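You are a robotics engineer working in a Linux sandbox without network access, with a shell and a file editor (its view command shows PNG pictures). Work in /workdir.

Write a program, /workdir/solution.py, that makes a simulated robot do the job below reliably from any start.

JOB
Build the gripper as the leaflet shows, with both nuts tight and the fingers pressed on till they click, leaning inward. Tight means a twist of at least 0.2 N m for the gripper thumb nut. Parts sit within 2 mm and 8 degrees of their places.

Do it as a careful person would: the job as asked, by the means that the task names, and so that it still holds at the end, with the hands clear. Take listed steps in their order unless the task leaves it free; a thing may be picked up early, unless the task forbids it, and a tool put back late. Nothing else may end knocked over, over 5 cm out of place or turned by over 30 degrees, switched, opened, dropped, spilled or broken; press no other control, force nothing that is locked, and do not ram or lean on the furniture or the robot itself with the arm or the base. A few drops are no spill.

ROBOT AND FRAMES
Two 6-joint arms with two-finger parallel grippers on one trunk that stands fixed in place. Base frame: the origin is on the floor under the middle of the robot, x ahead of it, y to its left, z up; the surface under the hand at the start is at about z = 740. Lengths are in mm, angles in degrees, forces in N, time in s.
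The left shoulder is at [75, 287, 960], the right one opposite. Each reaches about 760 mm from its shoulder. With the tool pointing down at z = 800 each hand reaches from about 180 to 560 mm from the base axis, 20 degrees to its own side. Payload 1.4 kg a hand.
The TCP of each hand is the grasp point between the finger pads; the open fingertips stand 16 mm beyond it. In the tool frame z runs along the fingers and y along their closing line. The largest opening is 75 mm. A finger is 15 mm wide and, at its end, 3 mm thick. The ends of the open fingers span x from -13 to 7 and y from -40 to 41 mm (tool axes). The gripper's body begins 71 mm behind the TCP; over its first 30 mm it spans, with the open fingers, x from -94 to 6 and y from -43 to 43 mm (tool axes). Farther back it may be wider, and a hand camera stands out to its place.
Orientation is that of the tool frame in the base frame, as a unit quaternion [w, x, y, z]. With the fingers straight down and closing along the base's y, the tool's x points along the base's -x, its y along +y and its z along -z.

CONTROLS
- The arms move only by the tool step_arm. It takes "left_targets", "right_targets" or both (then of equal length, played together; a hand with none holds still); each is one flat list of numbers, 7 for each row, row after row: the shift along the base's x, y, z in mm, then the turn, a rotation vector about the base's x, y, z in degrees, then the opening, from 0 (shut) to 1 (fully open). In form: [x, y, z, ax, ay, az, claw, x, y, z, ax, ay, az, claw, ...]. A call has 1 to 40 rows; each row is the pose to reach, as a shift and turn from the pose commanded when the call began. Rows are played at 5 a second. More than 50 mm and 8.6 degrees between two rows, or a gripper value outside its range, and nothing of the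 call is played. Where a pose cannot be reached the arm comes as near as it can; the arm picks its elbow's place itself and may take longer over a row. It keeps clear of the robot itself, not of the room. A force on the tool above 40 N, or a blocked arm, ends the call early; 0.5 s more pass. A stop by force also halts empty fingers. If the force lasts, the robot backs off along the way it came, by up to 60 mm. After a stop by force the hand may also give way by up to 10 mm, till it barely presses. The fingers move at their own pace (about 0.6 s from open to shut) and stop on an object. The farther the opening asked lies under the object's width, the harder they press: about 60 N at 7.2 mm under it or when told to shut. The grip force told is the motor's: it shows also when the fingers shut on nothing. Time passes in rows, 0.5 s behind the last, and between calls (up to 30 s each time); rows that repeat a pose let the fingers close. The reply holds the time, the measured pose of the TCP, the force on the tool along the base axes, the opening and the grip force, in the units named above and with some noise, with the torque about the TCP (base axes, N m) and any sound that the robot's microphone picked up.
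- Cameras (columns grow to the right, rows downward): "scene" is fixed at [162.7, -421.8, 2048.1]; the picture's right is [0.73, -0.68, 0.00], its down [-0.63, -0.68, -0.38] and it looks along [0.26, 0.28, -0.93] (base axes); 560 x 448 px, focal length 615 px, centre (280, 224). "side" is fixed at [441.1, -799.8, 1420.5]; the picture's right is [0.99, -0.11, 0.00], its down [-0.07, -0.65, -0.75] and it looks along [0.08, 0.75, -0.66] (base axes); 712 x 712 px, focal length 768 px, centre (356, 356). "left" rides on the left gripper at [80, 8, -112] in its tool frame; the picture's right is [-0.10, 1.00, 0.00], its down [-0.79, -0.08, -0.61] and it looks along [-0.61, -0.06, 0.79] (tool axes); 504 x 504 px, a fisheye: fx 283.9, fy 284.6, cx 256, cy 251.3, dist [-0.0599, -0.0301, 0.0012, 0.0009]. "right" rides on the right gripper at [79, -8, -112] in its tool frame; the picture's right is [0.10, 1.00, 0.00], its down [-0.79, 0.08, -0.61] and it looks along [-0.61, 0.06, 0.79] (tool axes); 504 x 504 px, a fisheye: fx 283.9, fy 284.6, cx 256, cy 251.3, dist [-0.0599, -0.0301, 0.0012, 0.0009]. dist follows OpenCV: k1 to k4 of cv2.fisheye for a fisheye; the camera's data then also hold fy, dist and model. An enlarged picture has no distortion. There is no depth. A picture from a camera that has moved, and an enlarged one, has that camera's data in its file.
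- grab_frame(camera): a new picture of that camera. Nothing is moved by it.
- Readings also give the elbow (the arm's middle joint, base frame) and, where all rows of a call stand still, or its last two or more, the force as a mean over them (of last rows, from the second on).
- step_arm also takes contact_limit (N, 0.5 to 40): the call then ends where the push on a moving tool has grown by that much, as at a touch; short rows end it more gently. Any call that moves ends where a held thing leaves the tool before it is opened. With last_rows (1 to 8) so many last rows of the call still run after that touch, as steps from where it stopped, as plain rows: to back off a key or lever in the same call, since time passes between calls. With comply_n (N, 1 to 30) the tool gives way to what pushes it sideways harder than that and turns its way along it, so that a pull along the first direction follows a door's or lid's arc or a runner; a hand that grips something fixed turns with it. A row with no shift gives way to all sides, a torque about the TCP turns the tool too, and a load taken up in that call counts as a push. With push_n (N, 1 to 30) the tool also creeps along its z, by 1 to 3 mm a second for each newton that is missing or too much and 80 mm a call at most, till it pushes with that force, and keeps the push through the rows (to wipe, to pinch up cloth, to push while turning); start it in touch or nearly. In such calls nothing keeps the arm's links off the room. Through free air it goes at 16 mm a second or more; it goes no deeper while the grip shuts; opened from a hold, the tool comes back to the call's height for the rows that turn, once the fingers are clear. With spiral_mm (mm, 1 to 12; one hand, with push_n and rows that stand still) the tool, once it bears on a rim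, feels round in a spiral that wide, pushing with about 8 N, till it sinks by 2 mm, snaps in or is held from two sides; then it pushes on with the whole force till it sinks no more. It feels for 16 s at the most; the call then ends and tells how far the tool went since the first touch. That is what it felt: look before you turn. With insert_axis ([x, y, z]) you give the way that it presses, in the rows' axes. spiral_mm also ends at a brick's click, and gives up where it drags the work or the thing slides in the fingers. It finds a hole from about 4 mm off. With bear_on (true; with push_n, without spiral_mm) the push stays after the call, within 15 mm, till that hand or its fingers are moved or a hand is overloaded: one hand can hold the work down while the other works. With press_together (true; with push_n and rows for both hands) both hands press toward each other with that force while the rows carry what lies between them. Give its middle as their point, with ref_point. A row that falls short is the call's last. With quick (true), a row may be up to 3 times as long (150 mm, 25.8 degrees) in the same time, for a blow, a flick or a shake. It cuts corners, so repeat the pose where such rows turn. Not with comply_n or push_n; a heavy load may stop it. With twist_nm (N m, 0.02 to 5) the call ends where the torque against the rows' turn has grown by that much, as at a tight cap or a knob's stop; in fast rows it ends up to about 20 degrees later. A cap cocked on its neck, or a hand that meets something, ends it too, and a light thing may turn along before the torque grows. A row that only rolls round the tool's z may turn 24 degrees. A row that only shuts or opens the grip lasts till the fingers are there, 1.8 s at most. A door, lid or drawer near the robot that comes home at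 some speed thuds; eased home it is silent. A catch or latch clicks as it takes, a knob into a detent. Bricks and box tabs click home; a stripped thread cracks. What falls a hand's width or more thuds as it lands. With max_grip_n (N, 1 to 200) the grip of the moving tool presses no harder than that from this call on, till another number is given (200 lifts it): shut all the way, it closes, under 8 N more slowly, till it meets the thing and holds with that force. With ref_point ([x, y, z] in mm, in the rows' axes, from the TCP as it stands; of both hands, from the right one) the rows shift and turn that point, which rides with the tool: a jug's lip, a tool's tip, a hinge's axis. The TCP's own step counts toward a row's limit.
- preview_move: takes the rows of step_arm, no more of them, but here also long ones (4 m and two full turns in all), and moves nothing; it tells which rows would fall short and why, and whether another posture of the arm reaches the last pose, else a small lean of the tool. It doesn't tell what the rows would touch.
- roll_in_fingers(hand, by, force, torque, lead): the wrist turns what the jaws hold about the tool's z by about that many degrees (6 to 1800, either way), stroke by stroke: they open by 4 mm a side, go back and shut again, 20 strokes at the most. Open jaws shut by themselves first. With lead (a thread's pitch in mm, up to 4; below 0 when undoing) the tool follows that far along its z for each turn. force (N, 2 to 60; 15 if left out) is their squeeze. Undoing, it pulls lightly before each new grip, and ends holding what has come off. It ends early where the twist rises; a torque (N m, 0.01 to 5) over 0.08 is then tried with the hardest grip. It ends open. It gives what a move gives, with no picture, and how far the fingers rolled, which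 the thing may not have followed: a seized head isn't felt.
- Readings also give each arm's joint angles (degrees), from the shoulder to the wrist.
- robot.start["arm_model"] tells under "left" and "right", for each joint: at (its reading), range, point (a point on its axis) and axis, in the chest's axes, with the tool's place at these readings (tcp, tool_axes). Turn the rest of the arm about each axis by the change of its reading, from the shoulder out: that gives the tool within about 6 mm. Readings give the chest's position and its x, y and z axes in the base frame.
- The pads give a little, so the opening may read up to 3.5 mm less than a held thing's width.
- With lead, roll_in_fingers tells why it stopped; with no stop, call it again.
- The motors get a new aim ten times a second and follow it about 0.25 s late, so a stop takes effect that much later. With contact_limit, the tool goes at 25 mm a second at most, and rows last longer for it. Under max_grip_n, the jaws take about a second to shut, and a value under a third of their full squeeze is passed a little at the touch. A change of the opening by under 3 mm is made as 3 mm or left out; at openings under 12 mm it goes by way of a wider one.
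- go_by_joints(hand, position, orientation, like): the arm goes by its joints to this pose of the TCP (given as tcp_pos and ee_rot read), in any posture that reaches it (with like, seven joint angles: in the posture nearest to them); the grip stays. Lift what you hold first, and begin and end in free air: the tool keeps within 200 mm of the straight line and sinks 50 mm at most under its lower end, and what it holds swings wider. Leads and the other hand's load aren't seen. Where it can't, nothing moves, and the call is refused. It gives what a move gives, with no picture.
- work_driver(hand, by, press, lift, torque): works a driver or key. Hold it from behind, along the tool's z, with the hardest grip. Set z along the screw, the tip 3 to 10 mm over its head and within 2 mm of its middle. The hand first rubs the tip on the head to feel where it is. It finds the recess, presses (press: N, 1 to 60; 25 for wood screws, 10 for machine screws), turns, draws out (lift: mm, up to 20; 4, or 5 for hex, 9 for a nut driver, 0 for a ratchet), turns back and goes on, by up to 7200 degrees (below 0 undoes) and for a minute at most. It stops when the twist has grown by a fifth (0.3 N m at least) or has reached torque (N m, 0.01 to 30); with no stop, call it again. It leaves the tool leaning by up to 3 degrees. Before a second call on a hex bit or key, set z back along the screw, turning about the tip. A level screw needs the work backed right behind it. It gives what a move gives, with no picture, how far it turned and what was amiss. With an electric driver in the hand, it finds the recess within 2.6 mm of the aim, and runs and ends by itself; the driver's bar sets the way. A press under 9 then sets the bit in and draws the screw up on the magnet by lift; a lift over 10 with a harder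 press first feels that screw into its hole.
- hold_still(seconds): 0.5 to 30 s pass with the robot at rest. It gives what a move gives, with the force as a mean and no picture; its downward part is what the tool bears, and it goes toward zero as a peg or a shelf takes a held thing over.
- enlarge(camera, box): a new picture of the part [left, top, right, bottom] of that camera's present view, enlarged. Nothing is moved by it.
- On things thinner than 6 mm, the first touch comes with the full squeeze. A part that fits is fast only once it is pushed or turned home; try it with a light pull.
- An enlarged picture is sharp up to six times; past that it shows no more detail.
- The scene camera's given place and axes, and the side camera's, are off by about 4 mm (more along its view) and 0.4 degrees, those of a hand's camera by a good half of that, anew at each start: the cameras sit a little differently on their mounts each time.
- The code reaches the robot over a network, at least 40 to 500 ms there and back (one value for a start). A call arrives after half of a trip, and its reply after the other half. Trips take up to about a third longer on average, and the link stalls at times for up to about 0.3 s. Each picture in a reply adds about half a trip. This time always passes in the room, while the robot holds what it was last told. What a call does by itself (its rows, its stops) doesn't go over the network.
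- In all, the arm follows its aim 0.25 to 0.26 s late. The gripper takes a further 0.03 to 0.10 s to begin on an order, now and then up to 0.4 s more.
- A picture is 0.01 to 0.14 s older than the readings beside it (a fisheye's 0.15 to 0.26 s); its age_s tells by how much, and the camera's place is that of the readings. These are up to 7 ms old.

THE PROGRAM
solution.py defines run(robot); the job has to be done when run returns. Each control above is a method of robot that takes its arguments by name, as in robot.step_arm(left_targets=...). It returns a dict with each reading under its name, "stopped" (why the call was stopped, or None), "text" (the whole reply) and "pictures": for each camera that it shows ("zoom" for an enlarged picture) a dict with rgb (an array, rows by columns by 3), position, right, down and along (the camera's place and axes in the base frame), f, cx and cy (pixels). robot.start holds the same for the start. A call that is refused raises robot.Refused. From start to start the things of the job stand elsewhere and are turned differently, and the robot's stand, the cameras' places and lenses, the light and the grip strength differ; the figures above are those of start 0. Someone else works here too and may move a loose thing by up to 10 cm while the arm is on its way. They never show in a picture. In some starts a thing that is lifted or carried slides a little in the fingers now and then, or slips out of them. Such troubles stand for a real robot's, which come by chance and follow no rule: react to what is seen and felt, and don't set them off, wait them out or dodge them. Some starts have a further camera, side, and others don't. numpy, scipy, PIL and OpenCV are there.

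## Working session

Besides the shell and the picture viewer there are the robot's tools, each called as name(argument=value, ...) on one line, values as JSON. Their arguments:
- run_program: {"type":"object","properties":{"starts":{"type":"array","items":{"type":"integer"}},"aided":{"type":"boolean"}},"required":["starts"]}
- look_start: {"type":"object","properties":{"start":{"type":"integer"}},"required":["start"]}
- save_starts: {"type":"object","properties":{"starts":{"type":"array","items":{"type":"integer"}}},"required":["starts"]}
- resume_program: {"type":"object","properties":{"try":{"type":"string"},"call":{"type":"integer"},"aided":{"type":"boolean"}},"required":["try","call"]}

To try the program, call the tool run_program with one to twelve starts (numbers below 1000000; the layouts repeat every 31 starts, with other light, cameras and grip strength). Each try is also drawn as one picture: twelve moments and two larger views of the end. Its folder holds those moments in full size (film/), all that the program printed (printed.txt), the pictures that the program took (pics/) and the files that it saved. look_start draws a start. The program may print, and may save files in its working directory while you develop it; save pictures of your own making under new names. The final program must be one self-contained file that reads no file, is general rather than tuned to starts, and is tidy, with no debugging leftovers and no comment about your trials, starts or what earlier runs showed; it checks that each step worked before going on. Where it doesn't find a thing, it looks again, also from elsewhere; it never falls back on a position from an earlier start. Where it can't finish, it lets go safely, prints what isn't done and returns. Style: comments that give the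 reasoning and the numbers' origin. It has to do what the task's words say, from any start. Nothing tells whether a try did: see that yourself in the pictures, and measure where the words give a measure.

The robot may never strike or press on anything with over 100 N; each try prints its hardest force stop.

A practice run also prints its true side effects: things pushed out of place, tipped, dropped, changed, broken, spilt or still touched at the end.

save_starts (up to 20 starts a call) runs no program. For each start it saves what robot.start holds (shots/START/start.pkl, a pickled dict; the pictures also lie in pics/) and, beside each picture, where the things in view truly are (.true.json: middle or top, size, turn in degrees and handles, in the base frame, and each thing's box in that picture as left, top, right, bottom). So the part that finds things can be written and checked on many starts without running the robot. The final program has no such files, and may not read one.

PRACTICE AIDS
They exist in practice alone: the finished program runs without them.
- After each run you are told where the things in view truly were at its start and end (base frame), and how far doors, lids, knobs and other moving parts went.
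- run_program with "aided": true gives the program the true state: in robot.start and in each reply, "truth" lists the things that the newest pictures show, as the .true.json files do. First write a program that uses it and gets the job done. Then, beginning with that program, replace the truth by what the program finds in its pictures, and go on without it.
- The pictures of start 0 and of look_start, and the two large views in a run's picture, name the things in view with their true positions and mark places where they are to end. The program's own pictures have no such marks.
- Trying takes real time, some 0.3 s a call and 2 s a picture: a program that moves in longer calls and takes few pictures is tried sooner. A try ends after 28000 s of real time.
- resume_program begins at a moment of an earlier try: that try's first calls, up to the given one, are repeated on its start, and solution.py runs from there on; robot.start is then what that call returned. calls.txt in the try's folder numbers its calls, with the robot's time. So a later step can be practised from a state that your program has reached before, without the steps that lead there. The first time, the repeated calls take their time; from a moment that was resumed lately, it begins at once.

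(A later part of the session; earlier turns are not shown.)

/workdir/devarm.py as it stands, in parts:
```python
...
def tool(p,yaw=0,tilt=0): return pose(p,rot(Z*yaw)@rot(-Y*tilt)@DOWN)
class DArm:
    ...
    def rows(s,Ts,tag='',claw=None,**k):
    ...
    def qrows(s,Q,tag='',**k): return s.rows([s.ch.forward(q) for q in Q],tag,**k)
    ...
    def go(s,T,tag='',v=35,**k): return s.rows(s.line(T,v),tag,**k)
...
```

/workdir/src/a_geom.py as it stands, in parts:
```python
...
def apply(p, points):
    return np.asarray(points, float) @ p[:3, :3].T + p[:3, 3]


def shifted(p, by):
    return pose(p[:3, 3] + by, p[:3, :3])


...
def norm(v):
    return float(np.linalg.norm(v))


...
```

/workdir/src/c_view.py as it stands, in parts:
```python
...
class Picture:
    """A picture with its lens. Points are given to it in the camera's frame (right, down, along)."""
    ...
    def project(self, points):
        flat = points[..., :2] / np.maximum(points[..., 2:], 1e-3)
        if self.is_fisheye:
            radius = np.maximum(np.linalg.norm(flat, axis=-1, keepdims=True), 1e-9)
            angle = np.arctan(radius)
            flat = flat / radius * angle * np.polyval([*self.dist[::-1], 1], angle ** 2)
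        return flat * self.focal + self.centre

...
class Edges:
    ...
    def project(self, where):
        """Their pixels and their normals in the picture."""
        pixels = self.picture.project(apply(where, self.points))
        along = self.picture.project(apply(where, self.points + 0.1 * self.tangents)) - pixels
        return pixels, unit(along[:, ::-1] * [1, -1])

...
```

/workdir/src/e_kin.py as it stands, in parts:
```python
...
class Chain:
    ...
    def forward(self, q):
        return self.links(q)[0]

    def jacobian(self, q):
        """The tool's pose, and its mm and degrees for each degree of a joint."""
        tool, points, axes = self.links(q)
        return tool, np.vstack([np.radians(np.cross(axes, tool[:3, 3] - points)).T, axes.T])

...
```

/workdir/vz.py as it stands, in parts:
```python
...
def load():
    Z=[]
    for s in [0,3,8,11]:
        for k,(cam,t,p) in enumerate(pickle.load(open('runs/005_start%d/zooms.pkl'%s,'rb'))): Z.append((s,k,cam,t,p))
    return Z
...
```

```bash
cd /workdir && cat > an4.py <<'E'
from devarm import *
import pickle
np.set_printoptions(precision=2,suppress=True,linewidth=170)
for s in (11,):
    log,pics,st=pickle.load(open('runs/007_start%d/log.pkl'%s,'rb'))
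    R=[l for l in log if l['tag']=='ramp']; q0=R[0]['qc']
    for l in R: print(l['qc']-q0,'|',l['q']-q0,'|',l['r']['right_wrist_force'])
    for l in log:
        if l['tag'][:4] in('back','wait'): print(l['tag'],l['qc']-l['q'])
E
python an4.py | head -70
```

```text
[0. 0. 0. 0. 0. 0.] | [-0.13 -0.47 -0.06  0.1   0.01 -0.37] | [-0.8, -2.5, 0.1]
[0.1  0.11 0.09 0.21 0.2  0.2 ] | [-0.1  -0.39  0.03 -0.   -0.1  -0.35] | [3.3, 1.8, 1.1]
[0.2  0.21 0.19 0.41 0.4  0.4 ] | [ 0.03 -0.25 -0.05  0.36  0.09  0.13] | [-0.4, -0.6, 0.9]
[0.3  0.31 0.29 0.61 0.6  0.6 ] | [ 0.11 -0.21 -0.06  0.47  0.37  0.07] | [-2.4, -1.9, -0.8]
[0.4  0.41 0.39 0.81 0.8  0.8 ] | [ 0.26 -0.05  0.01  0.78  0.63  0.58] | [1.6, 2.0, 1.1]
[0.5 0.5 0.5 1.  1.  1. ] | [0.3  0.04 0.87 0.7  0.69 0.53] | [-3.5, -4.5, -0.3]
[0.6 0.6 0.6 1.2 1.2 1.2] | [0.34 0.35 0.42 1.39 0.93 0.94] | [-7.0, -6.1, -1.8]
[0.7 0.7 0.7 1.4 1.4 1.4] | [0.45 0.45 1.17 1.01 0.89 1.04] | [4.6, 4.1, 1.7]
[0.8 0.8 0.8 1.6 1.6 1.6] | [0.54 0.45 1.26 1.22 1.09 1.04] | [-3.0, -3.2, -1.7]
[0.9  0.91 0.89 1.81 1.8  1.8 ] | [0.53 0.45 1.21 1.24 1.11 1.35] | [7.4, 6.5, 2.0]
[1.   1.01 0.99 2.01 2.   2.  ] | [0.66 0.51 1.51 1.38 1.37 1.37] | [5.7, 4.1, 1.8]
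[1.1 1.1 1.1 2.2 2.2 2.2] | [0.87 0.46 1.64 1.88 1.96 1.95] | [-4.9, -5.7, -0.7]
[1.2  1.21 1.19 2.41 2.4  2.4 ] | [0.94 0.52 1.63 2.08 2.09 1.93] | [-3.5, -2.8, -0.5]
[1.3  1.31 1.29 2.61 2.6  2.6 ] | [1.09 0.53 1.84 2.32 2.29 2.33] | [-0.8, -0.9, 0.1]
[1.2 1.2 1.2 2.4 2.4 2.4] | [1.04 0.55 1.84 2.1  2.18 2.32] | [0.8, -0.7, 1.3]
[1.1 1.1 1.1 2.2 2.2 2.2] | [1.04 0.66 1.22 2.35 2.08 2.31] | [3.1, 1.6, 0.8]
[1.   1.01 0.99 2.   2.   2.  ] | [1.07 0.74 1.23 2.07 2.18 2.22] | [-3.4, -4.0, 0.2]
[0.9  0.9  0.89 1.8  1.8  1.8 ] | [1.04 0.69 1.43 1.63 1.96 2.15] | [0.8, 0.8, -0.1]
[0.8  0.8  0.79 1.6  1.6  1.6 ] | [0.81 0.64 1.4  1.56 1.73 1.93] | [-1.1, -1.8, -0.4]
[0.7 0.7 0.7 1.4 1.4 1.4] | [0.92 0.72 1.04 1.14 1.77 1.8 ] | [-0.7, -1.2, 0.4]
[0.6  0.61 0.59 1.21 1.2  1.2 ] | [0.73 0.66 1.16 1.08 1.57 1.5 ] | [-7.2, -7.2, -2.6]
[0.5  0.5  0.49 1.   1.   1.  ] | [0.68 0.63 0.69 0.86 1.34 1.2 ] | [2.6, 3.3, 0.9]
[0.4  0.4  0.39 0.8  0.8  0.8 ] | [0.65 0.58 0.14 0.79 1.18 1.24] | [9.0, 8.3, 2.0]
[0.3  0.3  0.29 0.6  0.6  0.6 ] | [0.61 0.54 0.33 0.66 0.99 0.84] | [5.5, 6.9, 0.6]
[0.2 0.2 0.2 0.4 0.4 0.4] | [0.43 0.56 0.31 0.35 0.82 0.81] | [4.1, 4.7, 1.1]
[0.1  0.11 0.09 0.21 0.2  0.2 ] | [0.41 0.53 0.27 0.22 0.59 0.52] | [5.0, 5.0, 0.4]
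[-0.    0.01 -0.01  0.01 -0.   -0.  ] | [0.23 0.46 0.27 0.2  0.44 0.5 ] | [-2.3, -2.3, -1.8]
[-0.1  -0.09 -0.11 -0.19 -0.2  -0.2 ] | [ 0.22  0.52  0.02 -0.11  0.22  0.22] | [2.6, 3.1, 0.3]
[-0.2  -0.19 -0.21 -0.39 -0.4  -0.4 ] | [ 0.09  0.4  -0.13 -0.51 -0.08  0.16] | [3.0, 4.2, 1.8]
[-0.3  -0.29 -0.31 -0.59 -0.6  -0.6 ] | [-0.06  0.33  0.03 -0.5  -0.29 -0.34] | [-2.6, -1.4, -2.2]
[-0.4  -0.39 -0.41 -0.79 -0.8  -0.8 ] | [-0.18  0.33 -0.06 -0.7  -0.48 -0.29] | [-2.8, -2.1, -1.9]
[-0.5  -0.49 -0.51 -0.99 -1.   -1.  ] | [-0.22  0.24 -0.1  -0.85 -0.49 -0.52] | [6.4, 6.7, 0.7]
[-0.6  -0.59 -0.61 -1.19 -1.2  -1.2 ] | [-0.26  0.19 -0.46 -1.21 -0.92 -0.86] | [8.0, 9.4, 1.3]
[-0.7  -0.69 -0.71 -1.39 -1.4  -1.4 ] | [-0.36  0.22 -0.53 -1.34 -0.92 -0.95] | [5.3, 5.4, 0.9]
[-0.8  -0.79 -0.81 -1.59 -1.6  -1.6 ] | [-0.53  0.14 -0.86 -1.33 -1.2  -1.09] | [1.9, 3.0, -1.1]
[-0.9  -0.89 -0.91 -1.79 -1.8  -1.8 ] | [-0.66  0.06 -1.19 -1.74 -1.49 -1.36] | [10.5, 9.4, 2.2]
[-0.8  -0.79 -0.81 -1.59 -1.6  -1.6 ] | [-0.77  0.12 -1.11 -1.66 -1.54 -1.35] | [4.6, 5.1, 0.1]
[-0.7  -0.69 -0.71 -1.39 -1.4  -1.4 ] | [-0.67  0.03 -0.69 -1.25 -1.46 -1.31] | [-1.5, -0.9, -1.0]
[-0.6  -0.59 -0.61 -1.19 -1.2  -1.2 ] | [-0.68 -0.   -0.26 -1.42 -1.3  -1.39] | [10.3, 9.5, 1.3]
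[-0.5  -0.49 -0.51 -0.99 -1.   -1.  ] | [-0.51 -0.06  0.04 -1.4  -1.17 -1.36] | [3.1, 1.0, 0.2]
[-0.4  -0.39 -0.41 -0.79 -0.8  -0.8 ] | [-0.45 -0.02  0.15 -1.33 -1.   -0.95] | [0.7, -1.2, -0.5]
[-0.3  -0.29 -0.31 -0.59 -0.6  -0.6 ] | [-0.4  -0.08  0.51 -0.94 -0.86 -0.99] | [-9.0, -8.7, -3.0]
[-0.2  -0.19 -0.21 -0.39 -0.4  -0.4 ] | [-0.39 -0.03  0.43 -0.86 -0.81 -0.6 ] | [5.1, 3.3, 0.5]
[-0.1  -0.09 -0.11 -0.19 -0.2  -0.2 ] | [-0.35 -0.02  0.53 -0.77 -0.69 -0.7 ] | [2.2, 1.4, -0.1]
[-0.    0.   -0.01  0.   -0.   -0.  ] | [-0.32 -0.04  0.04 -0.04 -0.53 -0.35] | [6.5, 4.3, 1.2]
[0.1  0.11 0.09 0.21 0.2  0.2 ] | [-0.32  0.02  0.33 -0.12 -0.42 -0.3 ] | [1.3, 0.9, -0.1]
[0.2  0.21 0.19 0.41 0.4  0.4 ] | [-0.22 -0.05  0.43 -0.14 -0.35 -0.31] | [8.0, 7.9, 2.9]
[0.3  0.31 0.29 0.61 0.6  0.6 ] | [-0.01  0.03  1.54 -0.    0.19  0.17] | [-7.7, -8.4, -2.6]
[0.4  0.4  0.41 0.79 0.8  0.8 ] | [0.18 0.01 1.24 0.32 0.45 0.26] | [-2.7, -4.6, -1.6]
[0.5 0.5 0.5 1.  1.  1. ] | [0.35 0.06 0.74 0.88 0.6  0.73] | [-5.5, -3.8, -2.6]
back1 [-0.24 -0.83 -1.05  0.42 -0.61 -0.34]
wait [-0.22 -0.83 -1.06  0.42 -0.62 -0.32]
back1 [ 0.21  1.26 -0.72  0.46  0.19  0.2 ]
wait [ 0.23  1.13 -0.74  0.49  0.32  0.26]
back1 [-0.32 -1.08 -0.28  0.01 -0.42 -0.32]
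wait [-0.3  -1.08 -0.33  0.01 -0.51 -0.36]
back1 [ 0.31  1.01 -0.39  0.12  0.17  0.41]
wait [ 0.28  1.01 -0.36  0.14  0.18  0.39]
back3 [-0.29 -1.29  0.58 -0.45 -0.64 -0.68]
wait [-0.26 -1.3   0.58 -0.47 -0.61 -0.73]
back3 [ 0.16  0.76 -0.31  0.25  0.21  0.29]
wait [ 0.15  0.77 -0.32  0.26  0.26  0.39]
back3 [-0.21 -1.79  1.46 -1.   -0.7  -0.42]
wait [-0.2  -1.79  1.47 -1.   -0.7  -0.42]
back3 [ 0.05  1.05 -0.85  0.56  0.29  0.17]
wait [ 0.05  1.03 -0.78  0.54  0.34  0.17]
back8 [-0.36 -1.39  0.66 -0.57 -0.48 -0.78]
wait [-0.37 -1.34  0.61 -0.49 -0.51 -0.83]
back8 [0.27 0.49 0.11 0.09 0.41 0.28]
wait [0.26 0.45 0.14 0.02 0.38 0.33]
```

```bash
cd /workdir && cat > an5.py <<'E'
from devarm import *
import pickle
np.set_printoptions(precision=2,suppress=True,linewidth=190)
def grav(ch,q):
    T,P,A=ch.links(q)
    m=[(0.5*(P[1]+P[2]),1.47,1),(0.5*(P[2]+P[3]),1.0,2),(P[4],0.47,3),(P[5],0.4,4),(apply(T,[-44,0,-90]),0.8,5)]
    return np.array([sum(np.cross((c-P[j])/1000,[0,0,-9.81*w])@A[j] for c,w,k in m if k>=j) for j in range(6)])
def links(ch,q):
    turn,shift=np.eye(3),np.zeros(3); out=[]
    for j in range(6):
        p,a=turn@ch.points[j]+shift,turn@ch.axes[j]; out.append((p,turn))
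        turn=turn@rot(ch.axes[j]*(q[j]-ch.at[j])); shift=p-turn@ch.points[j]
    return out
for s in (11,38):
    out,st=pickle.load(open('cal%d.pkl'%s,'rb')); S=pickle.load(open('runs/007_start%d/log.pkl'%s,'rb'))[2]
    for h in ('right','left'):
        O=[o for o in out if o['h']==h and o['Q']>0.52]; ch=Chain(st,h)
        M=inv(ch.tool)@Picture(S['pictures'][h]).told
        off=np.zeros(6)
        for it in range(4):
            Js=np.vstack([ch.jacobian(o['q']+off)[1]*np.array([1,1,1,4,4,4])[:,None] for o in O]); r=np.concatenate([gap(ch.forward(o['q']+off),o['C']@inv(M))*[1,1,1,4,4,4] for o in O])
            off+=np.linalg.solve(Js.T@Js+np.eye(6)*.5,Js.T@r-.5*off)
        F={}; Rr=[]
        for o in O:
            T,J=ch.jacobian(o['q']+off); Rr.append(gap(T,o['C']@inv(M))); p=T[:3,3]
            def tw(pt,R): return np.block([[R,np.radians(np.cross(R.T,p-pt).T)],[np.zeros((3,3)),R]])
            q=np.radians(o['q']); L=links(ch,o['q']+off)
            f=dict(off=J*3,mount=tw((T@M)[:3,3],T[:3,:3])*[2,2,2,.3,.3,.3],base=tw(np.array([500,0,760.]),np.eye(3))*[1,1,.3,.05,.05,.3],
              g=J*grav(ch,o['q'])*[0,.1,.1,.5,.5,.5],bl=J*np.clip((o['qc']-o['q'])/.15,-1,1)*.15,gs=J*np.tanh(grav(ch,o['q'])/.1)*.3,
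              sin1=np.c_[J*np.sin(q),J*np.cos(q)]*1,sin2=np.c_[J*np.sin(2*q),J*np.cos(2*q)]*.5,
              lpos=np.hstack([tw(*l)[:,:3] for l in L])*1.5,lrot=np.hstack([tw(*l)[:,3:] for l in L])*.3)
            for k in f: F.setdefault(k,[]).append(f[k])
        Rr=np.array(Rr); w=np.tile([1,1,1,4,4,4],len(O))/.5
        for mode in ('','g bl','g bl gs','g bl sin1','g bl sin1 sin2','g bl lpos','g bl lpos lrot','g bl lpos lrot sin1','bl sin1','bl lpos'):
            keys=['off','mount','base']+mode.split(); A=np.hstack([np.vstack(F[k]) for k in keys])*w[:,None]; b=Rr.ravel()*w
            x=np.linalg.solve(A.T@A+np.eye(A.shape[1]),A.T@b); K=A@A.T+np.eye(len(b))
            ev=0.5*b@np.linalg.solve(K,b)+0.5*np.linalg.slogdet(K)[1]
            print(s,h,'%-22s'%mode,'nll %.0f'%ev,((b-A@x)/w).reshape(-1,6).std(0))
E
python an5.py
```

```text
11 right                        nll 378 [0.85 0.9  1.04 0.12 0.14 0.16]
11 right g bl                   nll 288 [0.4  0.53 1.02 0.13 0.11 0.09]
11 right g bl gs                nll 287 [0.4  0.52 1.02 0.13 0.11 0.08]
11 right g bl sin1              nll 279 [0.3  0.56 0.98 0.12 0.12 0.11]
11 right g bl sin1 sin2         nll 284 [0.31 0.55 0.99 0.12 0.11 0.11]
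11 right g bl lpos              nll 177 [0.35 0.51 0.5  0.13 0.1  0.12]
11 right g bl lpos lrot         nll 152 [0.31 0.46 0.4  0.09 0.09 0.06]
11 right g bl lpos lrot sin1    nll 158 [0.31 0.39 0.36 0.08 0.09 0.07]
11 right bl sin1                nll 286 [0.38 0.56 0.97 0.12 0.13 0.12]
11 right bl lpos                nll 178 [0.33 0.53 0.51 0.12 0.13 0.12]
11 left                        nll 248 [0.82 0.9  0.84 0.09 0.16 0.14]
11 left g bl                   nll 189 [0.54 0.45 0.76 0.09 0.14 0.08]
11 left g bl gs                nll 190 [0.54 0.45 0.76 0.08 0.14 0.08]
11 left g bl sin1              nll 193 [0.44 0.45 0.73 0.08 0.12 0.08]
11 left g bl sin1 sin2         nll 200 [0.43 0.46 0.72 0.08 0.12 0.08]
11 left g bl lpos              nll 167 [0.49 0.44 0.66 0.09 0.13 0.08]
11 left g bl lpos lrot         nll 159 [0.44 0.39 0.45 0.07 0.13 0.07]
11 left g bl lpos lrot sin1    nll 165 [0.4  0.38 0.44 0.06 0.1  0.06]
11 left bl sin1                nll 200 [0.51 0.48 0.78 0.08 0.12 0.07]
11 left bl lpos                nll 172 [0.5  0.47 0.69 0.09 0.15 0.08]
38 right                        nll 183 [0.58 0.69 0.89 0.07 0.1  0.14]
38 right g bl                   nll 131 [0.3  0.31 0.69 0.06 0.1  0.07]
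38 right g bl gs                nll 132 [0.29 0.3  0.69 0.06 0.1  0.07]
38 right g bl sin1              nll 144 [0.28 0.32 0.68 0.05 0.1  0.07]
38 right g bl sin1 sin2         nll 150 [0.28 0.3  0.68 0.05 0.1  0.07]
38 right g bl lpos              nll 114 [0.27 0.27 0.42 0.06 0.1  0.09]
38 right g bl lpos lrot         nll 115 [0.27 0.26 0.41 0.05 0.09 0.06]
38 right g bl lpos lrot sin1    nll 127 [0.26 0.26 0.39 0.05 0.09 0.06]
38 right bl sin1                nll 146 [0.28 0.31 0.71 0.05 0.11 0.07]
38 right bl lpos                nll 113 [0.27 0.26 0.44 0.07 0.11 0.09]
38 left                        nll 284 [0.73 1.02 0.98 0.1  0.12 0.16]
38 left g bl                   nll 173 [0.3  0.36 0.7  0.11 0.12 0.09]
38 left g bl gs                nll 170 [0.34 0.36 0.69 0.1  0.12 0.07]
38 left g bl sin1              nll 177 [0.35 0.38 0.64 0.11 0.11 0.08]
38 left g bl sin1 sin2         nll 179 [0.35 0.36 0.59 0.11 0.11 0.07]
38 left g bl lpos              nll 142 [0.28 0.34 0.49 0.09 0.11 0.1 ]
38 left g bl lpos lrot         nll 132 [0.29 0.31 0.4  0.08 0.11 0.05]
38 left g bl lpos lrot sin1    nll 143 [0.28 0.28 0.39 0.08 0.1  0.05]
38 left bl sin1                nll 181 [0.39 0.37 0.65 0.11 0.11 0.08]
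38 left bl lpos                nll 143 [0.32 0.35 0.52 0.1  0.12 0.12]
```

```bash
cd /workdir && cat > solution.py <<'E'
import sys; sys.path.insert(0,'/workdir')
from devarm import *
import pickle
def run(robot):
    log=[]; rng=np.random.default_rng(0)
    try: main(robot,log,rng)
    finally: pickle.dump((log,{k:v for k,v in robot.start.items() if k!='pictures'}),open('log.pkl','wb'))
def main(robot,log,rng):
    L=DArm(robot,'left',log); R=DArm(robot,'right',log)
    L.go(tool([260,430,980]))
    A=R
    A.go(tool([360,0,860],30)); q0=A.qc.copy(); T0=A.cmd.copy()
    A.qrows([q0]*3,'settle')
    for i in range(6): A.rows([A.cmd],'zero')
    for i in range(8): A.rows([shifted(A.cmd,[0,0,.01])],'tiny')
    for j in range(6):
        q=A.qc.copy()
        for i in range(12):
            q[j]+=(.1 if j<3 else .2)*(1 if i<6 else -1); A.qrows([q],'only%d'%j)
    for tag,k,n in(('down1',{},1),('down4',{},4),('downc',dict(contact_limit=30),1)):
        A.go(shifted(T0,[0,0,20]),'up')
        for i in range(20): A.rows([shifted(A.cmd,[0,0,-1.5*(m+1)/n]) for m in range(n)],tag,**k)
    A.go(shifted(T0,[0,0,20]),'up')
    for i in range(5):
        A.rows([A.cmd]*2,'push',push_n=2); print(A.r['text'][:300]) if i==0 else 0
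        A.cmd=A.ch.forward(A.q)
E
echo ok
```

```text
ok
```

run_program(starts=[11,38], aided=true)

```text
start 11: the program ran to its end; ended at 165 s after 158 calls; force stops 0; side effects: none; picture: runs/008_start11/film.png
truly, at the start (base frame, mm): gripper body middle [453.0, -5.0, 784.0], turned -26.0 degrees; servo motor middle [545.0, 180.0, 770.0], turned -90.0 degrees; guide frame middle [618.0, 245.0, 752.0], turned -90.0 degrees; brass pinion middle [545.0, 278.0, 749.0], turned 6.0 degrees; slotted cover middle [622.0, -245.0, 755.0], turned -90.0 degrees; brass spacer middle [545.0, 325.0, 750.0], turned -90.0 degrees; toothed slider middle [479.0, 266.0, 759.0], turned -90.0 degrees; rubber fingertip middle [564.0, -263.0, 757.0], turned -51.0 degrees; brass spacer middle [477.0, 325.0, 750.0], turned -90.0 degrees; toothed slider middle [479.0, 178.0, 759.0], turned -90.0 degrees; rubber fingertip middle [590.0, -147.0, 757.0], turned 99.0 degrees; gripper thumb nut middle [545.0, -320.0, 751.0], turned -90.0 degrees; gripper finger middle [540.0, -207.0, 754.0], turned -21.0 degrees; gripper thumb nut middle [498.0, -286.0, 751.0], turned -65.0 degrees; gripper finger middle [477.0, -177.0, 772.0], turned -90.0 degrees; gripper finger tray middle [550.0, -245.0, 746.0], turned -90.0 degrees
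truly, at the end (base frame, mm): gripper body middle [453.0, -5.0, 784.0], turned -26.0 degrees; servo motor middle [545.0, 180.0, 770.0], turned -90.0 degrees; guide frame middle [618.0, 245.0, 752.0], turned -90.0 degrees; brass pinion middle [545.0, 278.0, 749.0], turned 6.0 degrees; slotted cover middle [622.0, -245.0, 755.0], turned -90.0 degrees; brass spacer middle [545.0, 325.0, 750.0], turned -90.0 degrees; toothed slider middle [479.0, 266.0, 759.0], turned -90.0 degrees; rubber fingertip middle [564.0, -263.0, 757.0], turned -51.0 degrees; brass spacer middle [477.0, 325.0, 750.0], turned -90.0 degrees; toothed slider middle [479.0, 178.0, 759.0], turned -90.0 degrees; rubber fingertip middle [590.0, -147.0, 757.0], turned 99.0 degrees; gripper thumb nut middle [545.0, -320.0, 751.0], turned -90.0 degrees; gripper finger middle [540.0, -207.0, 754.0], turned -21.0 degrees; gripper thumb nut middle [498.0, -286.0, 751.0], turned -65.0 degrees; gripper finger middle [477.0, -177.0, 772.0], turned -90.0 degrees; gripper finger tray middle [550.0, -245.0, 746.0], turned -90.0 degrees
time_s: 160.7
left_tcp_pos: [258.9, 430.4, 979.2]
left_ee_rot: [-0.003, 0.001, 1.0, 0.0]
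left_wrist_force: [-0.3, -0.3, 1.3]
left_mean force: [-0.02, -0.08, 0.38]
left_wrist_torque: [-0.03, 0.03, -0.03]
left_width: 74.9
left_gripper_force: 0.0
left_joint angles: [-28.2, 1.0, 0.0, 103.8, 75.5, 90.2,

start 38: the program ran to its end; ended at 150 s after 158 calls; force stops 0; side effects: none; picture: runs/008_start38/film.png
truly, at the start (base frame, mm): gripper body middle [466.0, 34.0, 784.0], turned 23.0 degrees; servo motor middle [545.0, 230.0, 770.0], turned -90.0 degrees; guide frame middle [618.0, 295.0, 752.0], turned -90.0 degrees; brass pinion middle [526.0, 289.0, 749.0], turned 172.0 degrees; slotted cover middle [622.0, -195.0, 755.0], turned -90.0 degrees; brass spacer middle [545.0, 375.0, 750.0], turned -90.0 degrees; toothed slider middle [479.0, 316.0, 759.0], turned -90.0 degrees; rubber fingertip middle [510.0, -215.0, 757.0], turned -145.0 degrees; brass spacer middle [477.0, 375.0, 750.0], turned -90.0 degrees; toothed slider middle [482.0, 207.0, 759.0], turned 12.0 degrees; rubber fingertip middle [640.0, -93.0, 757.0], turned -25.0 degrees; gripper thumb nut middle [557.0, -188.0, 751.0], turned 102.0 degrees; gripper finger middle [551.0, -235.0, 754.0], turned -16.0 degrees; gripper thumb nut middle [504.0, -121.0, 751.0], turned -149.0 degrees; gripper finger middle [492.0, -164.0, 754.0], turned -2.0 degrees; gripper drive tray middle [550.0, 295.0, 746.0], turned -90.0 degrees
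truly, at the end (base frame, mm): gripper body middle [466.0, 34.0, 784.0], turned 23.0 degrees; servo motor middle [545.0, 230.0, 770.0], turned -90.0 degrees; guide frame middle [618.0, 295.0, 752.0], turned -90.0 degrees; brass pinion middle [526.0, 289.0, 749.0], turned 172.0 degrees; slotted cover middle [622.0, -195.0, 755.0], turned -90.0 degrees; brass spacer middle [545.0, 375.0, 750.0], turned -90.0 degrees; toothed slider middle [479.0, 316.0, 759.0], turned -90.0 degrees; rubber fingertip middle [510.0, -215.0, 757.0], turned -145.0 degrees; brass spacer middle [477.0, 375.0, 750.0], turned -90.0 degrees; toothed slider middle [482.0, 207.0, 759.0], turned 12.0 degrees; rubber fingertip middle [640.0, -93.0, 757.0], turned -25.0 degrees; gripper thumb nut middle [557.0, -188.0, 751.0], turned 102.0 degrees; gripper finger middle [551.0, -235.0, 754.0], turned -16.0 degrees; gripper thumb nut middle [504.0, -121.0, 751.0], turned -149.0 degrees; gripper finger middle [492.0, -164.0, 754.0], turned -2.0 degrees; gripper finger tray middle [550.0, -195.0, 746.0], turned -90.0 degrees
time_s: 146.1
left_tcp_pos: [258.7, 431.0, 980.5]
left_ee_rot: [-0.001, 0.001, 1.0, 0.003]
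left_wrist_force: [-0.3, -0.7, 0.2]
left_mean force: [-0.45, -0.22, -0.01]
left_wrist_torque: [-0.03, -0.02, 0.02]
left_width: 74.9
left_gripper_force: 0.0
left_joint angles: [-28.1, 0.7, 0.0, 103.8, 75.5, 90.
```

```bash
cd /workdir && cat > an6.py <<'E'
from devarm import *
import pickle
import matplotlib; matplotlib.use('Agg')
E
python -c "import matplotlib" 2>&1; cat > an6.py <<'E'
from devarm import *
import pickle
np.set_printoptions(precision=2,suppress=True,linewidth=170)
for s in (11,38):
    log,st=pickle.load(open('runs/008_start%d/log.pkl'%s,'rb')); ch=Chain(st,'right')
    tags=[]
    for l in log:
        if l['tag'] not in tags: tags.append(l['tag'])
    for t in tags[2:]:
        R=[l for l in log if l['tag']==t]
        dq=np.array([l['qc']-l['q'] for l in R]); e=np.array([gap(ch.forward(l['qc']),ch.forward(l['q'])) for l in R])
        if t[:4]=='down': dq=dq[6:]; e=e[6:]
        print(s,t,'dq',dq.mean(0),'sd',dq.std(0),'| e',e.mean(0)[:3],'sd',e.std(0),'dt %.1f'%((R[-1]['r']['time_s']-R[0]['r']['time_s'])/max(1,len(R)-1)))
        if s==11 and t in('down1','only0'):
            for l in R: print('    ',l['qc']-l['q'],gap(ch.forward(l['qc']),ch.forward(l['q']))[:3],l['r']['right_wrist_force'])
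E
python an6.py; cat runs/008_start11/printed.txt | head -12
```

```text
Traceback (most recent call last):
  File "<string>", line 1, in <module>
    import matplotlib
ModuleNotFoundError: No module named 'matplotlib'
11 zero dq [ 0.23  1.25 -1.58  0.62  0.22 -0.59] sd [0.01 0.02 0.03 0.01 0.   0.  ] | e [-1.55 -2.31  2.64] sd [0.05 0.1  0.01 0.01 0.01 0.  ] dt 1.0
11 tiny dq [ 0.2   1.2  -1.49  0.61  0.22 -0.61] sd [0.02 0.01 0.03 0.01 0.01 0.01] | e [-1.5  -1.9   2.63] sd [0.06 0.17 0.03 0.01 0.02 0.01] dt 1.0
11 only0 dq [ 0.27  0.87 -0.75  0.39  0.28 -0.21] sd [0.14 0.1  0.22 0.1  0.03 0.11] | e [ 0.41 -1.01  3.15] sd [0.69 0.88 0.35 0.05 0.03 0.2 ] dt 1.0
     [ 0.24  1.18 -1.33  0.58  0.19 -0.56] [-0.74 -1.85  3.11] [-5.0, -6.2, -0.6]
     [ 0.32  0.82 -0.84  0.42  0.25 -0.2 ] [ 0.5  -1.61  2.46] [-8.8, -9.1, -1.9]
     [ 0.39  0.9  -0.82  0.45  0.31 -0.23] [ 0.94 -1.56  3.08] [-3.1, -4.1, -1.0]
     [ 0.42  0.88 -0.82  0.46  0.3  -0.19] [ 1.23 -1.76  2.99] [-3.6, -3.9, -0.7]
     [ 0.5   0.89 -0.8   0.46  0.31 -0.2 ] [ 1.66 -2.1   3.08] [-4.6, -5.1, -0.9]
     [ 0.4   0.84 -0.79  0.44  0.29 -0.24] [ 1.03 -1.64  2.82] [-3.8, -4.1, -1.0]
     [ 0.31  0.84 -0.75  0.39  0.3  -0.18] [ 0.59 -1.25  2.94] [-5.5, -4.9, -0.9]
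     [ 0.25  0.85 -0.73  0.39  0.3  -0.21] [ 0.34 -0.85  3.12] [-4.7, -4.8, -0.8]
     [ 0.16  0.82 -0.68  0.36  0.3  -0.21] [-0.07 -0.31  3.13] [-5.0, -4.7, -0.8]
     [ 0.15  0.8  -0.51  0.25  0.29 -0.16] [ 0.15 -0.1   3.67] [-5.6, -4.6, -0.9]
     [ 0.08  0.8  -0.51  0.25  0.26 -0.1 ] [-0.14  0.18  3.67] [-4.2, -3.9, -0.9]
     [-0.01  0.77 -0.45  0.23  0.26 -0.1 ] [-0.54  0.73  3.68] [-4.1, -4.2, -0.5]
11 only1 dq [ 0.01  0.57 -0.08 -0.05  0.21 -0.09] sd [0.05 0.19 0.17 0.17 0.03 0.02] | e [-0.14  0.75  3.83] sd [0.35 0.51 1.14 0.15 0.12 0.05] dt 1.0
11 only2 dq [-0.    0.18 -0.32  0.11  0.12 -0.09] sd [0.05 0.01 0.22 0.08 0.02 0.02] | e [-0.82 -0.19  0.09] sd [0.66 0.98 0.82 0.16 0.18 0.04] dt 1.0
11 only3 dq [ 0.05  0.18 -0.39  0.25  0.11 -0.09] sd [0.04 0.04 0.24 0.28 0.01 0.02] | e [-0.38 -0.32 -0.31] sd [0.57 0.61 0.91 0.12 0.13 0.04] dt 1.0
11 only4 dq [ 0.02  0.12  0.06 -0.14  0.05 -0.09] sd [0.07 0.02 0.02 0.06 0.35 0.02] | e [-0.09  0.02  1.2 ] sd [0.56 0.61 0.17 0.24 0.26 0.07] dt 1.0
11 only5 dq [ 0.03  0.13 -0.02 -0.07 -0.37  0.07] sd [0.07 0.02 0.04 0.03 0.12 0.32] | e [ 0.77 -1.08  0.81] sd [0.14 0.15 0.21 0.07 0.11 0.37] dt 1.0
11 up dq [ 0.02 -0.29 -1.11  0.64 -0.14 -0.24] sd [0.05 0.02 0.16 0.08 0.03 0.06] | e [-1.73 -2.19 -6.58] sd [0.17 0.53 0.71 0.07 0.08 0.09] dt 24.0
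11 down1 dq [-0.    0.17  0.24 -0.29 -0.17 -0.32] sd [0.04 0.2  0.11 0.1  0.02 0.02] | e [0.39 0.04 2.27] sd [0.33 0.54 1.63 0.14 0.15 0.03] dt 1.0
     [ 0.01 -0.27 -0.84  0.4  -0.21 -0.36] [-1.53 -2.02 -5.33] [-1.9, -1.9, -2.5]
     [ 0.11 -0.26 -0.54  0.17 -0.18 -0.32] [-0.71 -2.24 -3.97] [-5.3, -4.4, -2.1]
     [ 0.01 -0.24 -0.27 -0.08 -0.18 -0.42] [-1.12 -1.45 -2.61] [0.0, -0.3, -0.6]
     [ 0.08 -0.23 -0.01 -0.3  -0.17 -0.33] [-0.53 -1.7  -1.41] [-3.4, -3.1, -0.8]
     [ 0.07 -0.17  0.29 -0.27 -0.15 -0.34] [ 0.47 -0.5   0.02] [0.5, 1.4, 0.4]
     [ 0.03 -0.16  0.23 -0.17 -0.19 -0.36] [ 0.48 -0.26 -0.25] [2.7, 3.0, 0.8]
     [ 0.01 -0.13  0.35 -0.22 -0.19 -0.31] [0.63 0.1  0.46] [2.7, 1.9, 1.8]
     [ 0.   -0.07  0.1  -0.2  -0.16 -0.32] [-0.14 -0.47 -0.01] [3.4, 2.3, 0.7]
     [ 0.12 -0.07 -0.   -0.22 -0.14 -0.31] [-0.01 -1.43 -0.38] [-2.2, -2.1, -0.5]
     [-0.02  0.    0.19 -0.3  -0.18 -0.33] [-0.11 -0.27  0.91] [-0.4, 1.0, 0.8]
     [ 0.04  0.03  0.25 -0.24 -0.2  -0.29] [ 0.68 -0.3   1.27] [-2.4, -2.2, 0.1]
     [-0.    0.09  0.37 -0.28 -0.14 -0.32] [0.69 0.45 2.14] [2.2, 2.2, 1.5]
     [ 0.    0.15  0.29 -0.22 -0.14 -0.31] [0.7  0.36 2.22] [2.0, 1.9, 1.1]
     [-0.07  0.17  0.16 -0.2  -0.17 -0.35] [0.03 0.39 1.92] [3.2, 3.5, 1.2]
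     [-0.03  0.24  0.36 -0.46 -0.16 -0.34] [0.19 0.22 3.3 ] [1.4, 2.0, 1.6]
     [ 0.03  0.24  0.23 -0.39 -0.17 -0.3 ] [ 0.35 -0.36  2.81] [1.1, 0.8, 1.5]
     [ 0.01  0.35  0.35 -0.39 -0.17 -0.31] [0.78 0.26 4.  ] [1.7, 1.3, 1.8]
     [-0.04  0.42  0.36 -0.39 -0.19 -0.34] [0.72 0.65 4.5 ] [1.9, 1.7, 1.2]
     [-0.05  0.47  0.11 -0.16 -0.2  -0.34] [0.57 0.56 3.8 ] [2.9, 2.6, 1.1]
     [-0.05  0.5   0.3  -0.46 -0.18 -0.34] [0.35 0.44 4.92] [-2.1, -1.3, 0.9]
11 down4 dq [ 0.04  0.19  0.22 -0.23 -0.12 -0.28] sd [0.03 0.19 0.1  0.1  0.02 0.03] | e [0.69 0.03 2.26] sd [0.39 0.42 1.52 0.16 0.14 0.03] dt 1.6
11 downc dq [ 0.01  0.17  0.29 -0.29 -0.1  -0.22] sd [0.03 0.18 0.26 0.11 0.02 0.03] | e [0.56 0.22 2.47] sd [0.73 0.82 2.13 0.22 0.23 0.04] dt 1.0
11 push dq [ 0.02 -0.1  -0.82  0.93 -0.02 -0.05] sd [0.11 0.12 0.12 0.05 0.06 0.07] | e [ 0.03 -0.16 -4.4 ] sd [0.72 0.89 1.22 0.21 0.16 0.12] dt 1.2
38 zero dq [ 0.13  1.   -0.92  0.8   0.08  0.35] sd [0.   0.02 0.03 0.01 0.   0.  ] | e [ 1.15 -0.33  3.15] sd [0.04 0.04 0.04 0.01 0.01 0.  ] dt 0.8
38 tiny dq [ 0.13  0.98 -0.9   0.84  0.1   0.35] sd [0.   0.02 0.03 0.01 0.   0.  ] | e [ 1.26 -0.08  3.08] sd [0.04 0.07 0.03 0.01 0.01 0.  ] dt 0.8
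38 only0 dq [0.21 0.45 0.02 0.03 0.12 0.26] sd [0.13 0.11 0.18 0.15 0.01 0.04] | e [ 1.66 -0.32  3.2 ] sd [0.7  0.65 0.04 0.06 0.06 0.15] dt 0.8
38 only1 dq [-0.01  0.52 -0.03  0.06  0.09  0.21] sd [0.03 0.21 0.1  0.06 0.03 0.04] | e [0.58 0.77 3.52] sd [0.24 0.25 1.14 0.13 0.12 0.04] dt 0.9
38 only2 dq [ 0.01  0.09  0.06 -0.04  0.1   0.22] sd [0.02 0.02 0.13 0.1  0.02 0.03] | e [0.15 0.22 0.88] sd [0.54 0.5  0.55 0.11 0.13 0.03] dt 0.8
38 only3 dq [-0.01  0.07 -0.06 -0.04  0.09  0.23] sd [0.02 0.02 0.03 0.36 0.02 0.01] | e [-0.42 -0.16  0.28] sd [1.17 1.11 0.22 0.27 0.28 0.01] dt 0.9
38 only4 dq [-0.03  0.03  0.04 -0.19  0.22  0.2 ] sd [0.05 0.02 0.06 0.06 0.34 0.04] | e [-0.94  0.12  0.54] sd [0.73 0.51 0.22 0.22 0.27 0.03] dt 0.8
38 only5 dq [-0.02  0.05  0.01 -0.18 -0.3   0.28] sd [0.03 0.02 0.03 0.02 0.07 0.34] | e [ 0.13 -1.11  0.49] sd [0.36 0.4  0.06 0.05 0.05 0.32] dt 0.8
38 up dq [-0.05 -0.59 -0.83  0.32 -0.18 -0.25] sd [0.04 0.03 0.12 0.03 0.01 0.04] | e [-2.37 -2.23 -7.45] sd [0.45 0.33 0.45 0.08 0.07 0.09] dt 21.8
38 down1 dq [-0.06  0.08  0.52 -0.57 -0.2  -0.3 ] sd [0.03 0.24 0.11 0.05 0.02 0.02] | e [0.16 0.27 2.86] sd [0.36 0.57 1.77 0.18 0.19 0.05] dt 0.8
38 down4 dq [-0.05  0.08  0.65 -0.67 -0.2  -0.28] sd [0.03 0.24 0.14 0.08 0.01 0.01] | e [0.34 0.38 3.35] sd [0.33 0.48 1.55 0.17 0.17 0.03] dt 1.5
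38 downc dq [-0.05  0.04  0.64 -0.62 -0.19 -0.26] sd [0.03 0.25 0.11 0.05 0.02 0.03] | e [0.46 0.43 3.04] sd [0.44 0.4  1.67 0.16 0.18 0.02] dt 0.8
38 push dq [-0.01 -0.12 -0.74  0.85 -0.04 -0.06] sd [0.06 0.23 0.24 0.21 0.07 0.1 ] | e [-0.06 -0.02 -4.15] sd [0.7  0.68 1.83 0.29 0.21 0.08] dt 1.0
time_s: 160.7
left_tcp_pos: [258.9, 430.4, 979.2]
left_ee_rot: [-0.003, 0.001, 1.0, 0.0]
left_wrist_force: [-0.3, -0.3, 1.3]
left_mean force: [-0.02, -0.08, 0.38]
left_wrist_torque: [-0.03, 0.03, -0.03]
left_width: 74.9
left_gripper_force: 0.0
left_joint angles: [-28.2, 1.0, 0.0, 103.8, 75.5, 90.2, 
```

```bash
cd /workdir && cat > solution.py <<'E'
import sys; sys.path.insert(0,'/workdir')
from devarm import *
import pickle
def run(robot):
    log=[]; pics=[]
    try: main(robot,log,pics)
    finally: pickle.dump((pics,{k:v for k,v in robot.start.items()}),open('log.pkl','wb'))
def main(robot,log,pics):
    L=DArm(robot,'left',log); R=DArm(robot,'right',log)
    def shot(tag,cam,box=None):
        r=robot.enlarge(camera=cam,box=box) if box else robot.grab_frame(camera=cam)
        pics.append(dict(tag=tag,cam=cam,pic=r['pictures']['zoom' if box else cam],r={k:v for k,v in r.items() if k not in('pictures','truth')}))
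    L.go(tool([300,250,860])); R.go(tool([300,-250,860]))
    for claw in (1,.3):
        for A in (L,R):
            A.rows([A.cmd]*5,claw=claw)
            shot('own%g'%claw,A.h); shot('ownz%g'%claw,A.h,[156,180,356,380])
    for yaw in (0,90,-90):
        R.go(tool([330,-250,900],yaw+10)); R.rows([R.cmd]*4,claw=.6)
        sd=robot.start['pictures'].get('side')
        if sd:
            p=Picture(sd); c=p.project(apply(inv(p.told),apply(R.T,[-10,0,-90]))); h=200*p.focal[0]/norm(p.told[:3,3]-R.T[:3,3])
            c=np.clip(c,h,712-h); shot('side%d'%yaw,'side',[float(v) for v in(*(c-h),*(c+h))])
    # the left camera looks at the right gripper
    L.go(tool([300,200,900],-90)); L.go(tool([300,100,900],-90,40))
    for yaw in (-90,0,90):
        R.go(tool([330,-120,860],yaw+35)); R.rows([R.cmd]*2)
        shot('other%d'%yaw,'left')
E
python - <<'E'
import json,glob,pickle,numpy as np
for s in range(31):
    st=pickle.load(open('/workdir/shots/%d/start.pkl'%s,'rb'))
    t=json.load(open('/workdir/shots/%d/pics/000_side.true.json'%s))['things']
    print(s,st['chest position'],[x['foot_top_z'][0] for x in t if x['name']=='gripper body'],end=' | ')
E
```

```text
0 [0.1, -0.1, 959.9] [740.0] | 1 [-0.0, -0.1, 960.0] [740.0] | 2 [-0.2, -0.2, 960.1] [740.0] | 3 [-0.1, -0.2, 960.1] [740.0] | 4 [0.1, -0.1, 959.9] [740.0] | 5 [0.1, -0.1, 960.0] [740.0] | 6 [0.0, -0.2, 960.0] [740.0] | 7 [0.1, 0.1, 960.0] [740.0] | 8 [0.1, 0.2, 960.0] [740.0] | 9 [-0.0, -0.2, 959.9] [740.0] | 10 [0.0, 0.0, 959.9] [740.0] | 11 [-0.1, -0.3, 960.0] [740.0] | 12 [-0.0, -0.1, 959.8] [740.0] | 13 [0.0, -0.2, 960.0] [740.0] | 14 [0.1, -0.1, 959.9] [740.0] | 15 [0.1, 0.2, 960.0] [740.0] | 16 [-0.1, -0.2, 959.8] [740.0] | 17 [0.0, 0.0, 960.0] [740.0] | 18 [0.2, 0.1, 960.0] [740.0] | 19 [-0.1, 0.1, 959.9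] [740.0] | 20 [-0.0, -0.1, 960.1] [740.0] | 21 [0.1, 0.0, 959.9] [740.0] | 22 [0.0, -0.1, 960.2] [740.0] | 23 [-0.1, 0.0, 960.1] [740.0] | 24 [-0.2, 0.0, 960.2] [740.0] | 25 [-0.1, 0.0, 960.0] [740.0] | 26 [0.0, 0.1, 960.0] [740.0] | 27 [-0.0, 0.0, 959.9] [740.0] | 28 [-0.2, -0.0, 960.0] [740.0] | 29 [0.1, 0.1, 960.0] [740.0] | 30 [-0.1, 0.1, 959.9] [740.0] | 
```

run_program(starts=[0,11,38,5], aided=true)

```text
start 0: the program ran to its end; ended at 38 s after 34 calls; force stops 0; side effects: none; picture: runs/009_start0/film.png
truly, at the start (base frame, mm): gripper body middle [520.0, -96.0, 784.0], turned -83.0 degrees; servo motor middle [548.0, 89.0, 770.0], turned -91.0 degrees; guide frame middle [622.0, 153.0, 752.0], turned -91.0 degrees; brass pinion middle [530.0, 170.0, 749.0], turned 75.0 degrees; slotted cover middle [622.0, -345.0, 755.0], turned -90.0 degrees; brass spacer middle [551.0, 234.0, 750.0], turned -91.0 degrees; toothed slider middle [484.0, 177.0, 759.0], turned -91.0 degrees; rubber fingertip middle [474.0, -381.0, 757.0], turned -96.0 degrees; brass spacer middle [483.0, 236.0, 750.0], turned -91.0 degrees; toothed slider middle [482.0, 89.0, 759.0], turned -91.0 degrees; rubber fingertip middle [542.0, -350.0, 757.0], turned 145.0 degrees; gripper thumb nut middle [519.0, -390.0, 751.0], turned 5.0 degrees; gripper finger middle [545.0, -277.0, 772.0], turned -90.0 degrees; gripper thumb nut middle [531.0, -434.0, 751.0], turned 12.0 degrees; gripper finger middle [480.0, -266.0, 754.0], turned 22.0 degrees; gripper drive tray middle [555.0, 154.0, 746.0], turned -91.0 degrees
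truly, at the end (base frame, mm): gripper body middle [520.0, -96.0, 784.0], turned -83.0 degrees; servo motor middle [548.0, 89.0, 770.0], turned -91.0 degrees; guide frame middle [622.0, 153.0, 752.0], turned -91.0 degrees; brass pinion middle [530.0, 170.0, 749.0], turned 75.0 degrees; slotted cover middle [622.0, -345.0, 755.0], turned -90.0 degrees; brass spacer middle [551.0, 234.0, 750.0], turned -91.0 degrees; toothed slider middle [484.0, 177.0, 759.0], turned -91.0 degrees; rubber fingertip middle [474.0, -381.0, 757.0], turned -96.0 degrees; brass spacer middle [483.0, 236.0, 750.0], turned -91.0 degrees; toothed slider middle [482.0, 89.0, 759.0], turned -91.0 degrees; rubber fingertip middle [542.0, -350.0, 757.0], turned 145.0 degrees; gripper thumb nut middle [519.0, -390.0, 751.0], turned 5.0 degrees; gripper finger middle [545.0, -277.0, 772.0], turned -90.0 degrees; gripper thumb nut middle [531.0, -434.0, 751.0], turned 12.0 degrees; gripper finger middle [480.0, -266.0, 754.0], turned 22.0 degrees; gripper drive tray middle [555.0, 154.0, 746.0], turned -91.0 degrees

start 11: the program ran to its end; ended at 50 s after 34 calls; force stops 0; side effects: none; picture: runs/009_start11/film.png
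truly, at the start (base frame, mm): gripper body middle [453.0, -5.0, 784.0], turned -26.0 degrees; servo motor middle [545.0, 180.0, 770.0], turned -90.0 degrees; guide frame middle [618.0, 245.0, 752.0], turned -90.0 degrees; brass pinion middle [545.0, 278.0, 749.0], turned 6.0 degrees; slotted cover middle [622.0, -245.0, 755.0], turned -90.0 degrees; brass spacer middle [545.0, 325.0, 750.0], turned -90.0 degrees; toothed slider middle [479.0, 266.0, 759.0], turned -90.0 degrees; rubber fingertip middle [564.0, -263.0, 757.0], turned -51.0 degrees; brass spacer middle [477.0, 325.0, 750.0], turned -90.0 degrees; toothed slider middle [479.0, 178.0, 759.0], turned -90.0 degrees; rubber fingertip middle [590.0, -147.0, 757.0], turned 99.0 degrees; gripper thumb nut middle [545.0, -320.0, 751.0], turned -90.0 degrees; gripper finger middle [540.0, -207.0, 754.0], turned -21.0 degrees; gripper thumb nut middle [498.0, -286.0, 751.0], turned -65.0 degrees; gripper finger middle [477.0, -177.0, 772.0], turned -90.0 degrees; gripper finger tray middle [550.0, -245.0, 746.0], turned -90.0 degrees
truly, at the end (base frame, mm): gripper body middle [453.0, -5.0, 784.0], turned -26.0 degrees; servo motor middle [545.0, 180.0, 770.0], turned -90.0 degrees; guide frame middle [618.0, 245.0, 752.0], turned -90.0 degrees; brass pinion middle [545.0, 278.0, 749.0], turned 6.0 degrees; slotted cover middle [622.0, -245.0, 755.0], turned -90.0 degrees; brass spacer middle [545.0, 325.0, 750.0], turned -90.0 degrees; toothed slider middle [479.0, 266.0, 759.0], turned -90.0 degrees; rubber fingertip middle [564.0, -263.0, 757.0], turned -51.0 degrees; brass spacer middle [477.0, 325.0, 750.0], turned -90.0 degrees; toothed slider middle [479.0, 178.0, 759.0], turned -90.0 degrees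; rubber fingertip middle [590.0, -147.0, 757.0], turned 99.0 degrees; gripper thumb nut middle [545.0, -320.0, 751.0], turned -90.0 degrees; gripper finger middle [540.0, -207.0, 754.0], turned -21.0 degrees; gripper thumb nut middle [498.0, -286.0, 751.0], turned -65.0 degrees; gripper finger middle [477.0, -177.0, 772.0], turned -90.0 degrees; gripper finger tray middle [550.0, -245.0, 746.0], turned -90.0 degrees

start 38: the program ran to its end; ended at 36 s after 34 calls; force stops 0; side effects: none; picture: runs/009_start38/film.png
truly, at the start (base frame, mm): gripper body middle [466.0, 34.0, 784.0], turned 23.0 degrees; servo motor middle [545.0, 230.0, 770.0], turned -90.0 degrees; guide frame middle [618.0, 295.0, 752.0], turned -90.0 degrees; brass pinion middle [526.0, 289.0, 749.0], turned 172.0 degrees; slotted cover middle [622.0, -195.0, 755.0], turned -90.0 degrees; brass spacer middle [545.0, 375.0, 750.0], turned -90.0 degrees; toothed slider middle [479.0, 316.0, 759.0], turned -90.0 degrees; rubber fingertip middle [510.0, -215.0, 757.0], turned -145.0 degrees; brass spacer middle [477.0, 375.0, 750.0], turned -90.0 degrees; toothed slider middle [482.0, 207.0, 759.0], turned 12.0 degrees; rubber fingertip middle [640.0, -93.0, 757.0], turned -25.0 degrees; gripper thumb nut middle [557.0, -188.0, 751.0], turned 102.0 degrees; gripper finger middle [551.0, -235.0, 754.0], turned -16.0 degrees; gripper thumb nut middle [504.0, -121.0, 751.0], turned -149.0 degrees; gripper finger middle [492.0, -164.0, 754.0], turned -2.0 degrees; gripper drive tray middle [550.0, 295.0, 746.0], turned -90.0 degrees
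truly, at the end (base frame, mm): gripper body middle [466.0, 34.0, 784.0], turned 23.0 degrees; servo motor middle [545.0, 230.0, 770.0], turned -90.0 degrees; guide frame middle [618.0, 295.0, 752.0], turned -90.0 degrees; brass pinion middle [526.0, 289.0, 749.0], turned 172.0 degrees; slotted cover middle [622.0, -195.0, 755.0], turned -90.0 degrees; brass spacer middle [545.0, 375.0, 750.0], turned -90.0 degrees; toothed slider middle [479.0, 316.0, 759.0], turned -90.0 degrees; rubber fingertip middle [510.0, -215.0, 757.0], turned -145.0 degrees; brass spacer middle [477.0, 375.0, 750.0], turned -90.0 degrees; toothed slider middle [482.0, 207.0, 759.0], turned 12.0 degrees; rubber fingertip middle [640.0, -93.0, 757.0], turned -25.0 degrees; gripper thumb nut middle [557.0, -188.0, 751.0], turned 102.0 degrees; gripper finger middle [551.0, -235.0, 754.0], turned -16.0 degrees; gripper thumb nut middle [504.0, -121.0, 751.0], turned -149.0 degrees; gripper finger middle [492.0, -164.0, 754.0], turned -2.0 degrees; gripper finger tray middle [550.0, -195.0, 746.0], turned -90.0 degrees

start 5: the program ran to its end; ended at 34 s after 34 calls; force stops 0; side effects: none; picture: runs/009_start5/film.png
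truly, at the start (base frame, mm): gripper body middle [552.0, 4.0, 784.0], turned -121.0 degrees; servo motor middle [545.0, 180.0, 770.0], turned -90.0 degrees; guide frame middle [618.0, 245.0, 752.0], turned -90.0 degrees; brass pinion middle [545.0, 243.0, 749.0], turned -90.0 degrees; slotted cover middle [629.0, -239.0, 755.0], turned -89.0 degrees; brass spacer middle [545.0, 325.0, 750.0], turned -90.0 degrees; toothed slider middle [479.0, 266.0, 759.0], turned -90.0 degrees; rubber fingertip middle [555.0, -212.0, 757.0], turned 167.0 degrees; brass spacer middle [477.0, 325.0, 750.0], turned -90.0 degrees; toothed slider middle [479.0, 178.0, 759.0], turned -90.0 degrees; rubber fingertip middle [489.0, -208.0, 757.0], turned 160.0 degrees; gripper thumb nut middle [553.0, -314.0, 751.0], turned -89.0 degrees; gripper finger middle [548.0, -145.0, 754.0], turned -110.0 degrees; gripper thumb nut middle [504.0, -331.0, 751.0], turned -127.0 degrees; gripper finger middle [483.0, -172.0, 772.0], turned -89.0 degrees; gripper finger tray middle [557.0, -239.0, 746.0], turned -89.0 degrees
truly, at the end (base frame, mm): gripper body middle [552.0, 4.0, 784.0], turned -121.0 degrees; servo motor middle [545.0, 180.0, 770.0], turned -90.0 degrees; guide frame middle [618.0, 245.0, 752.0], turned -90.0 degrees; brass pinion middle [545.0, 243.0, 749.0], turned -90.0 degrees; slotted cover middle [629.0, -239.0, 755.0], turned -89.0 degrees; brass spacer middle [545.0, 325.0, 750.0], turned -90.0 degrees; toothed slider middle [479.0, 266.0, 759.0], turned -90.0 degrees; rubber fingertip middle [555.0, -212.0, 757.0], turned 167.0 degrees; brass spacer middle [477.0, 325.0, 750.0], turned -90.0 degrees; toothed slider middle [479.0, 178.0, 759.0], turned -90.0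 degrees; rubber fingertip middle [489.0, -208.0, 757.0], turned 160.0 degrees; gripper thumb nut middle [553.0, -314.0, 751.0], turned -89.0 degrees; gripper finger middle [548.0, -145.0, 754.0], turned -110.0 degrees; gripper thumb nut middle [504.0, -331.0, 751.0], turned -127.0 degrees; gripper finger middle [483.0, -172.0, 772.0], turned -89.0 degrees; gripper finger tray middle [557.0, -239.0, 746.0], turned -89.0 degrees
```

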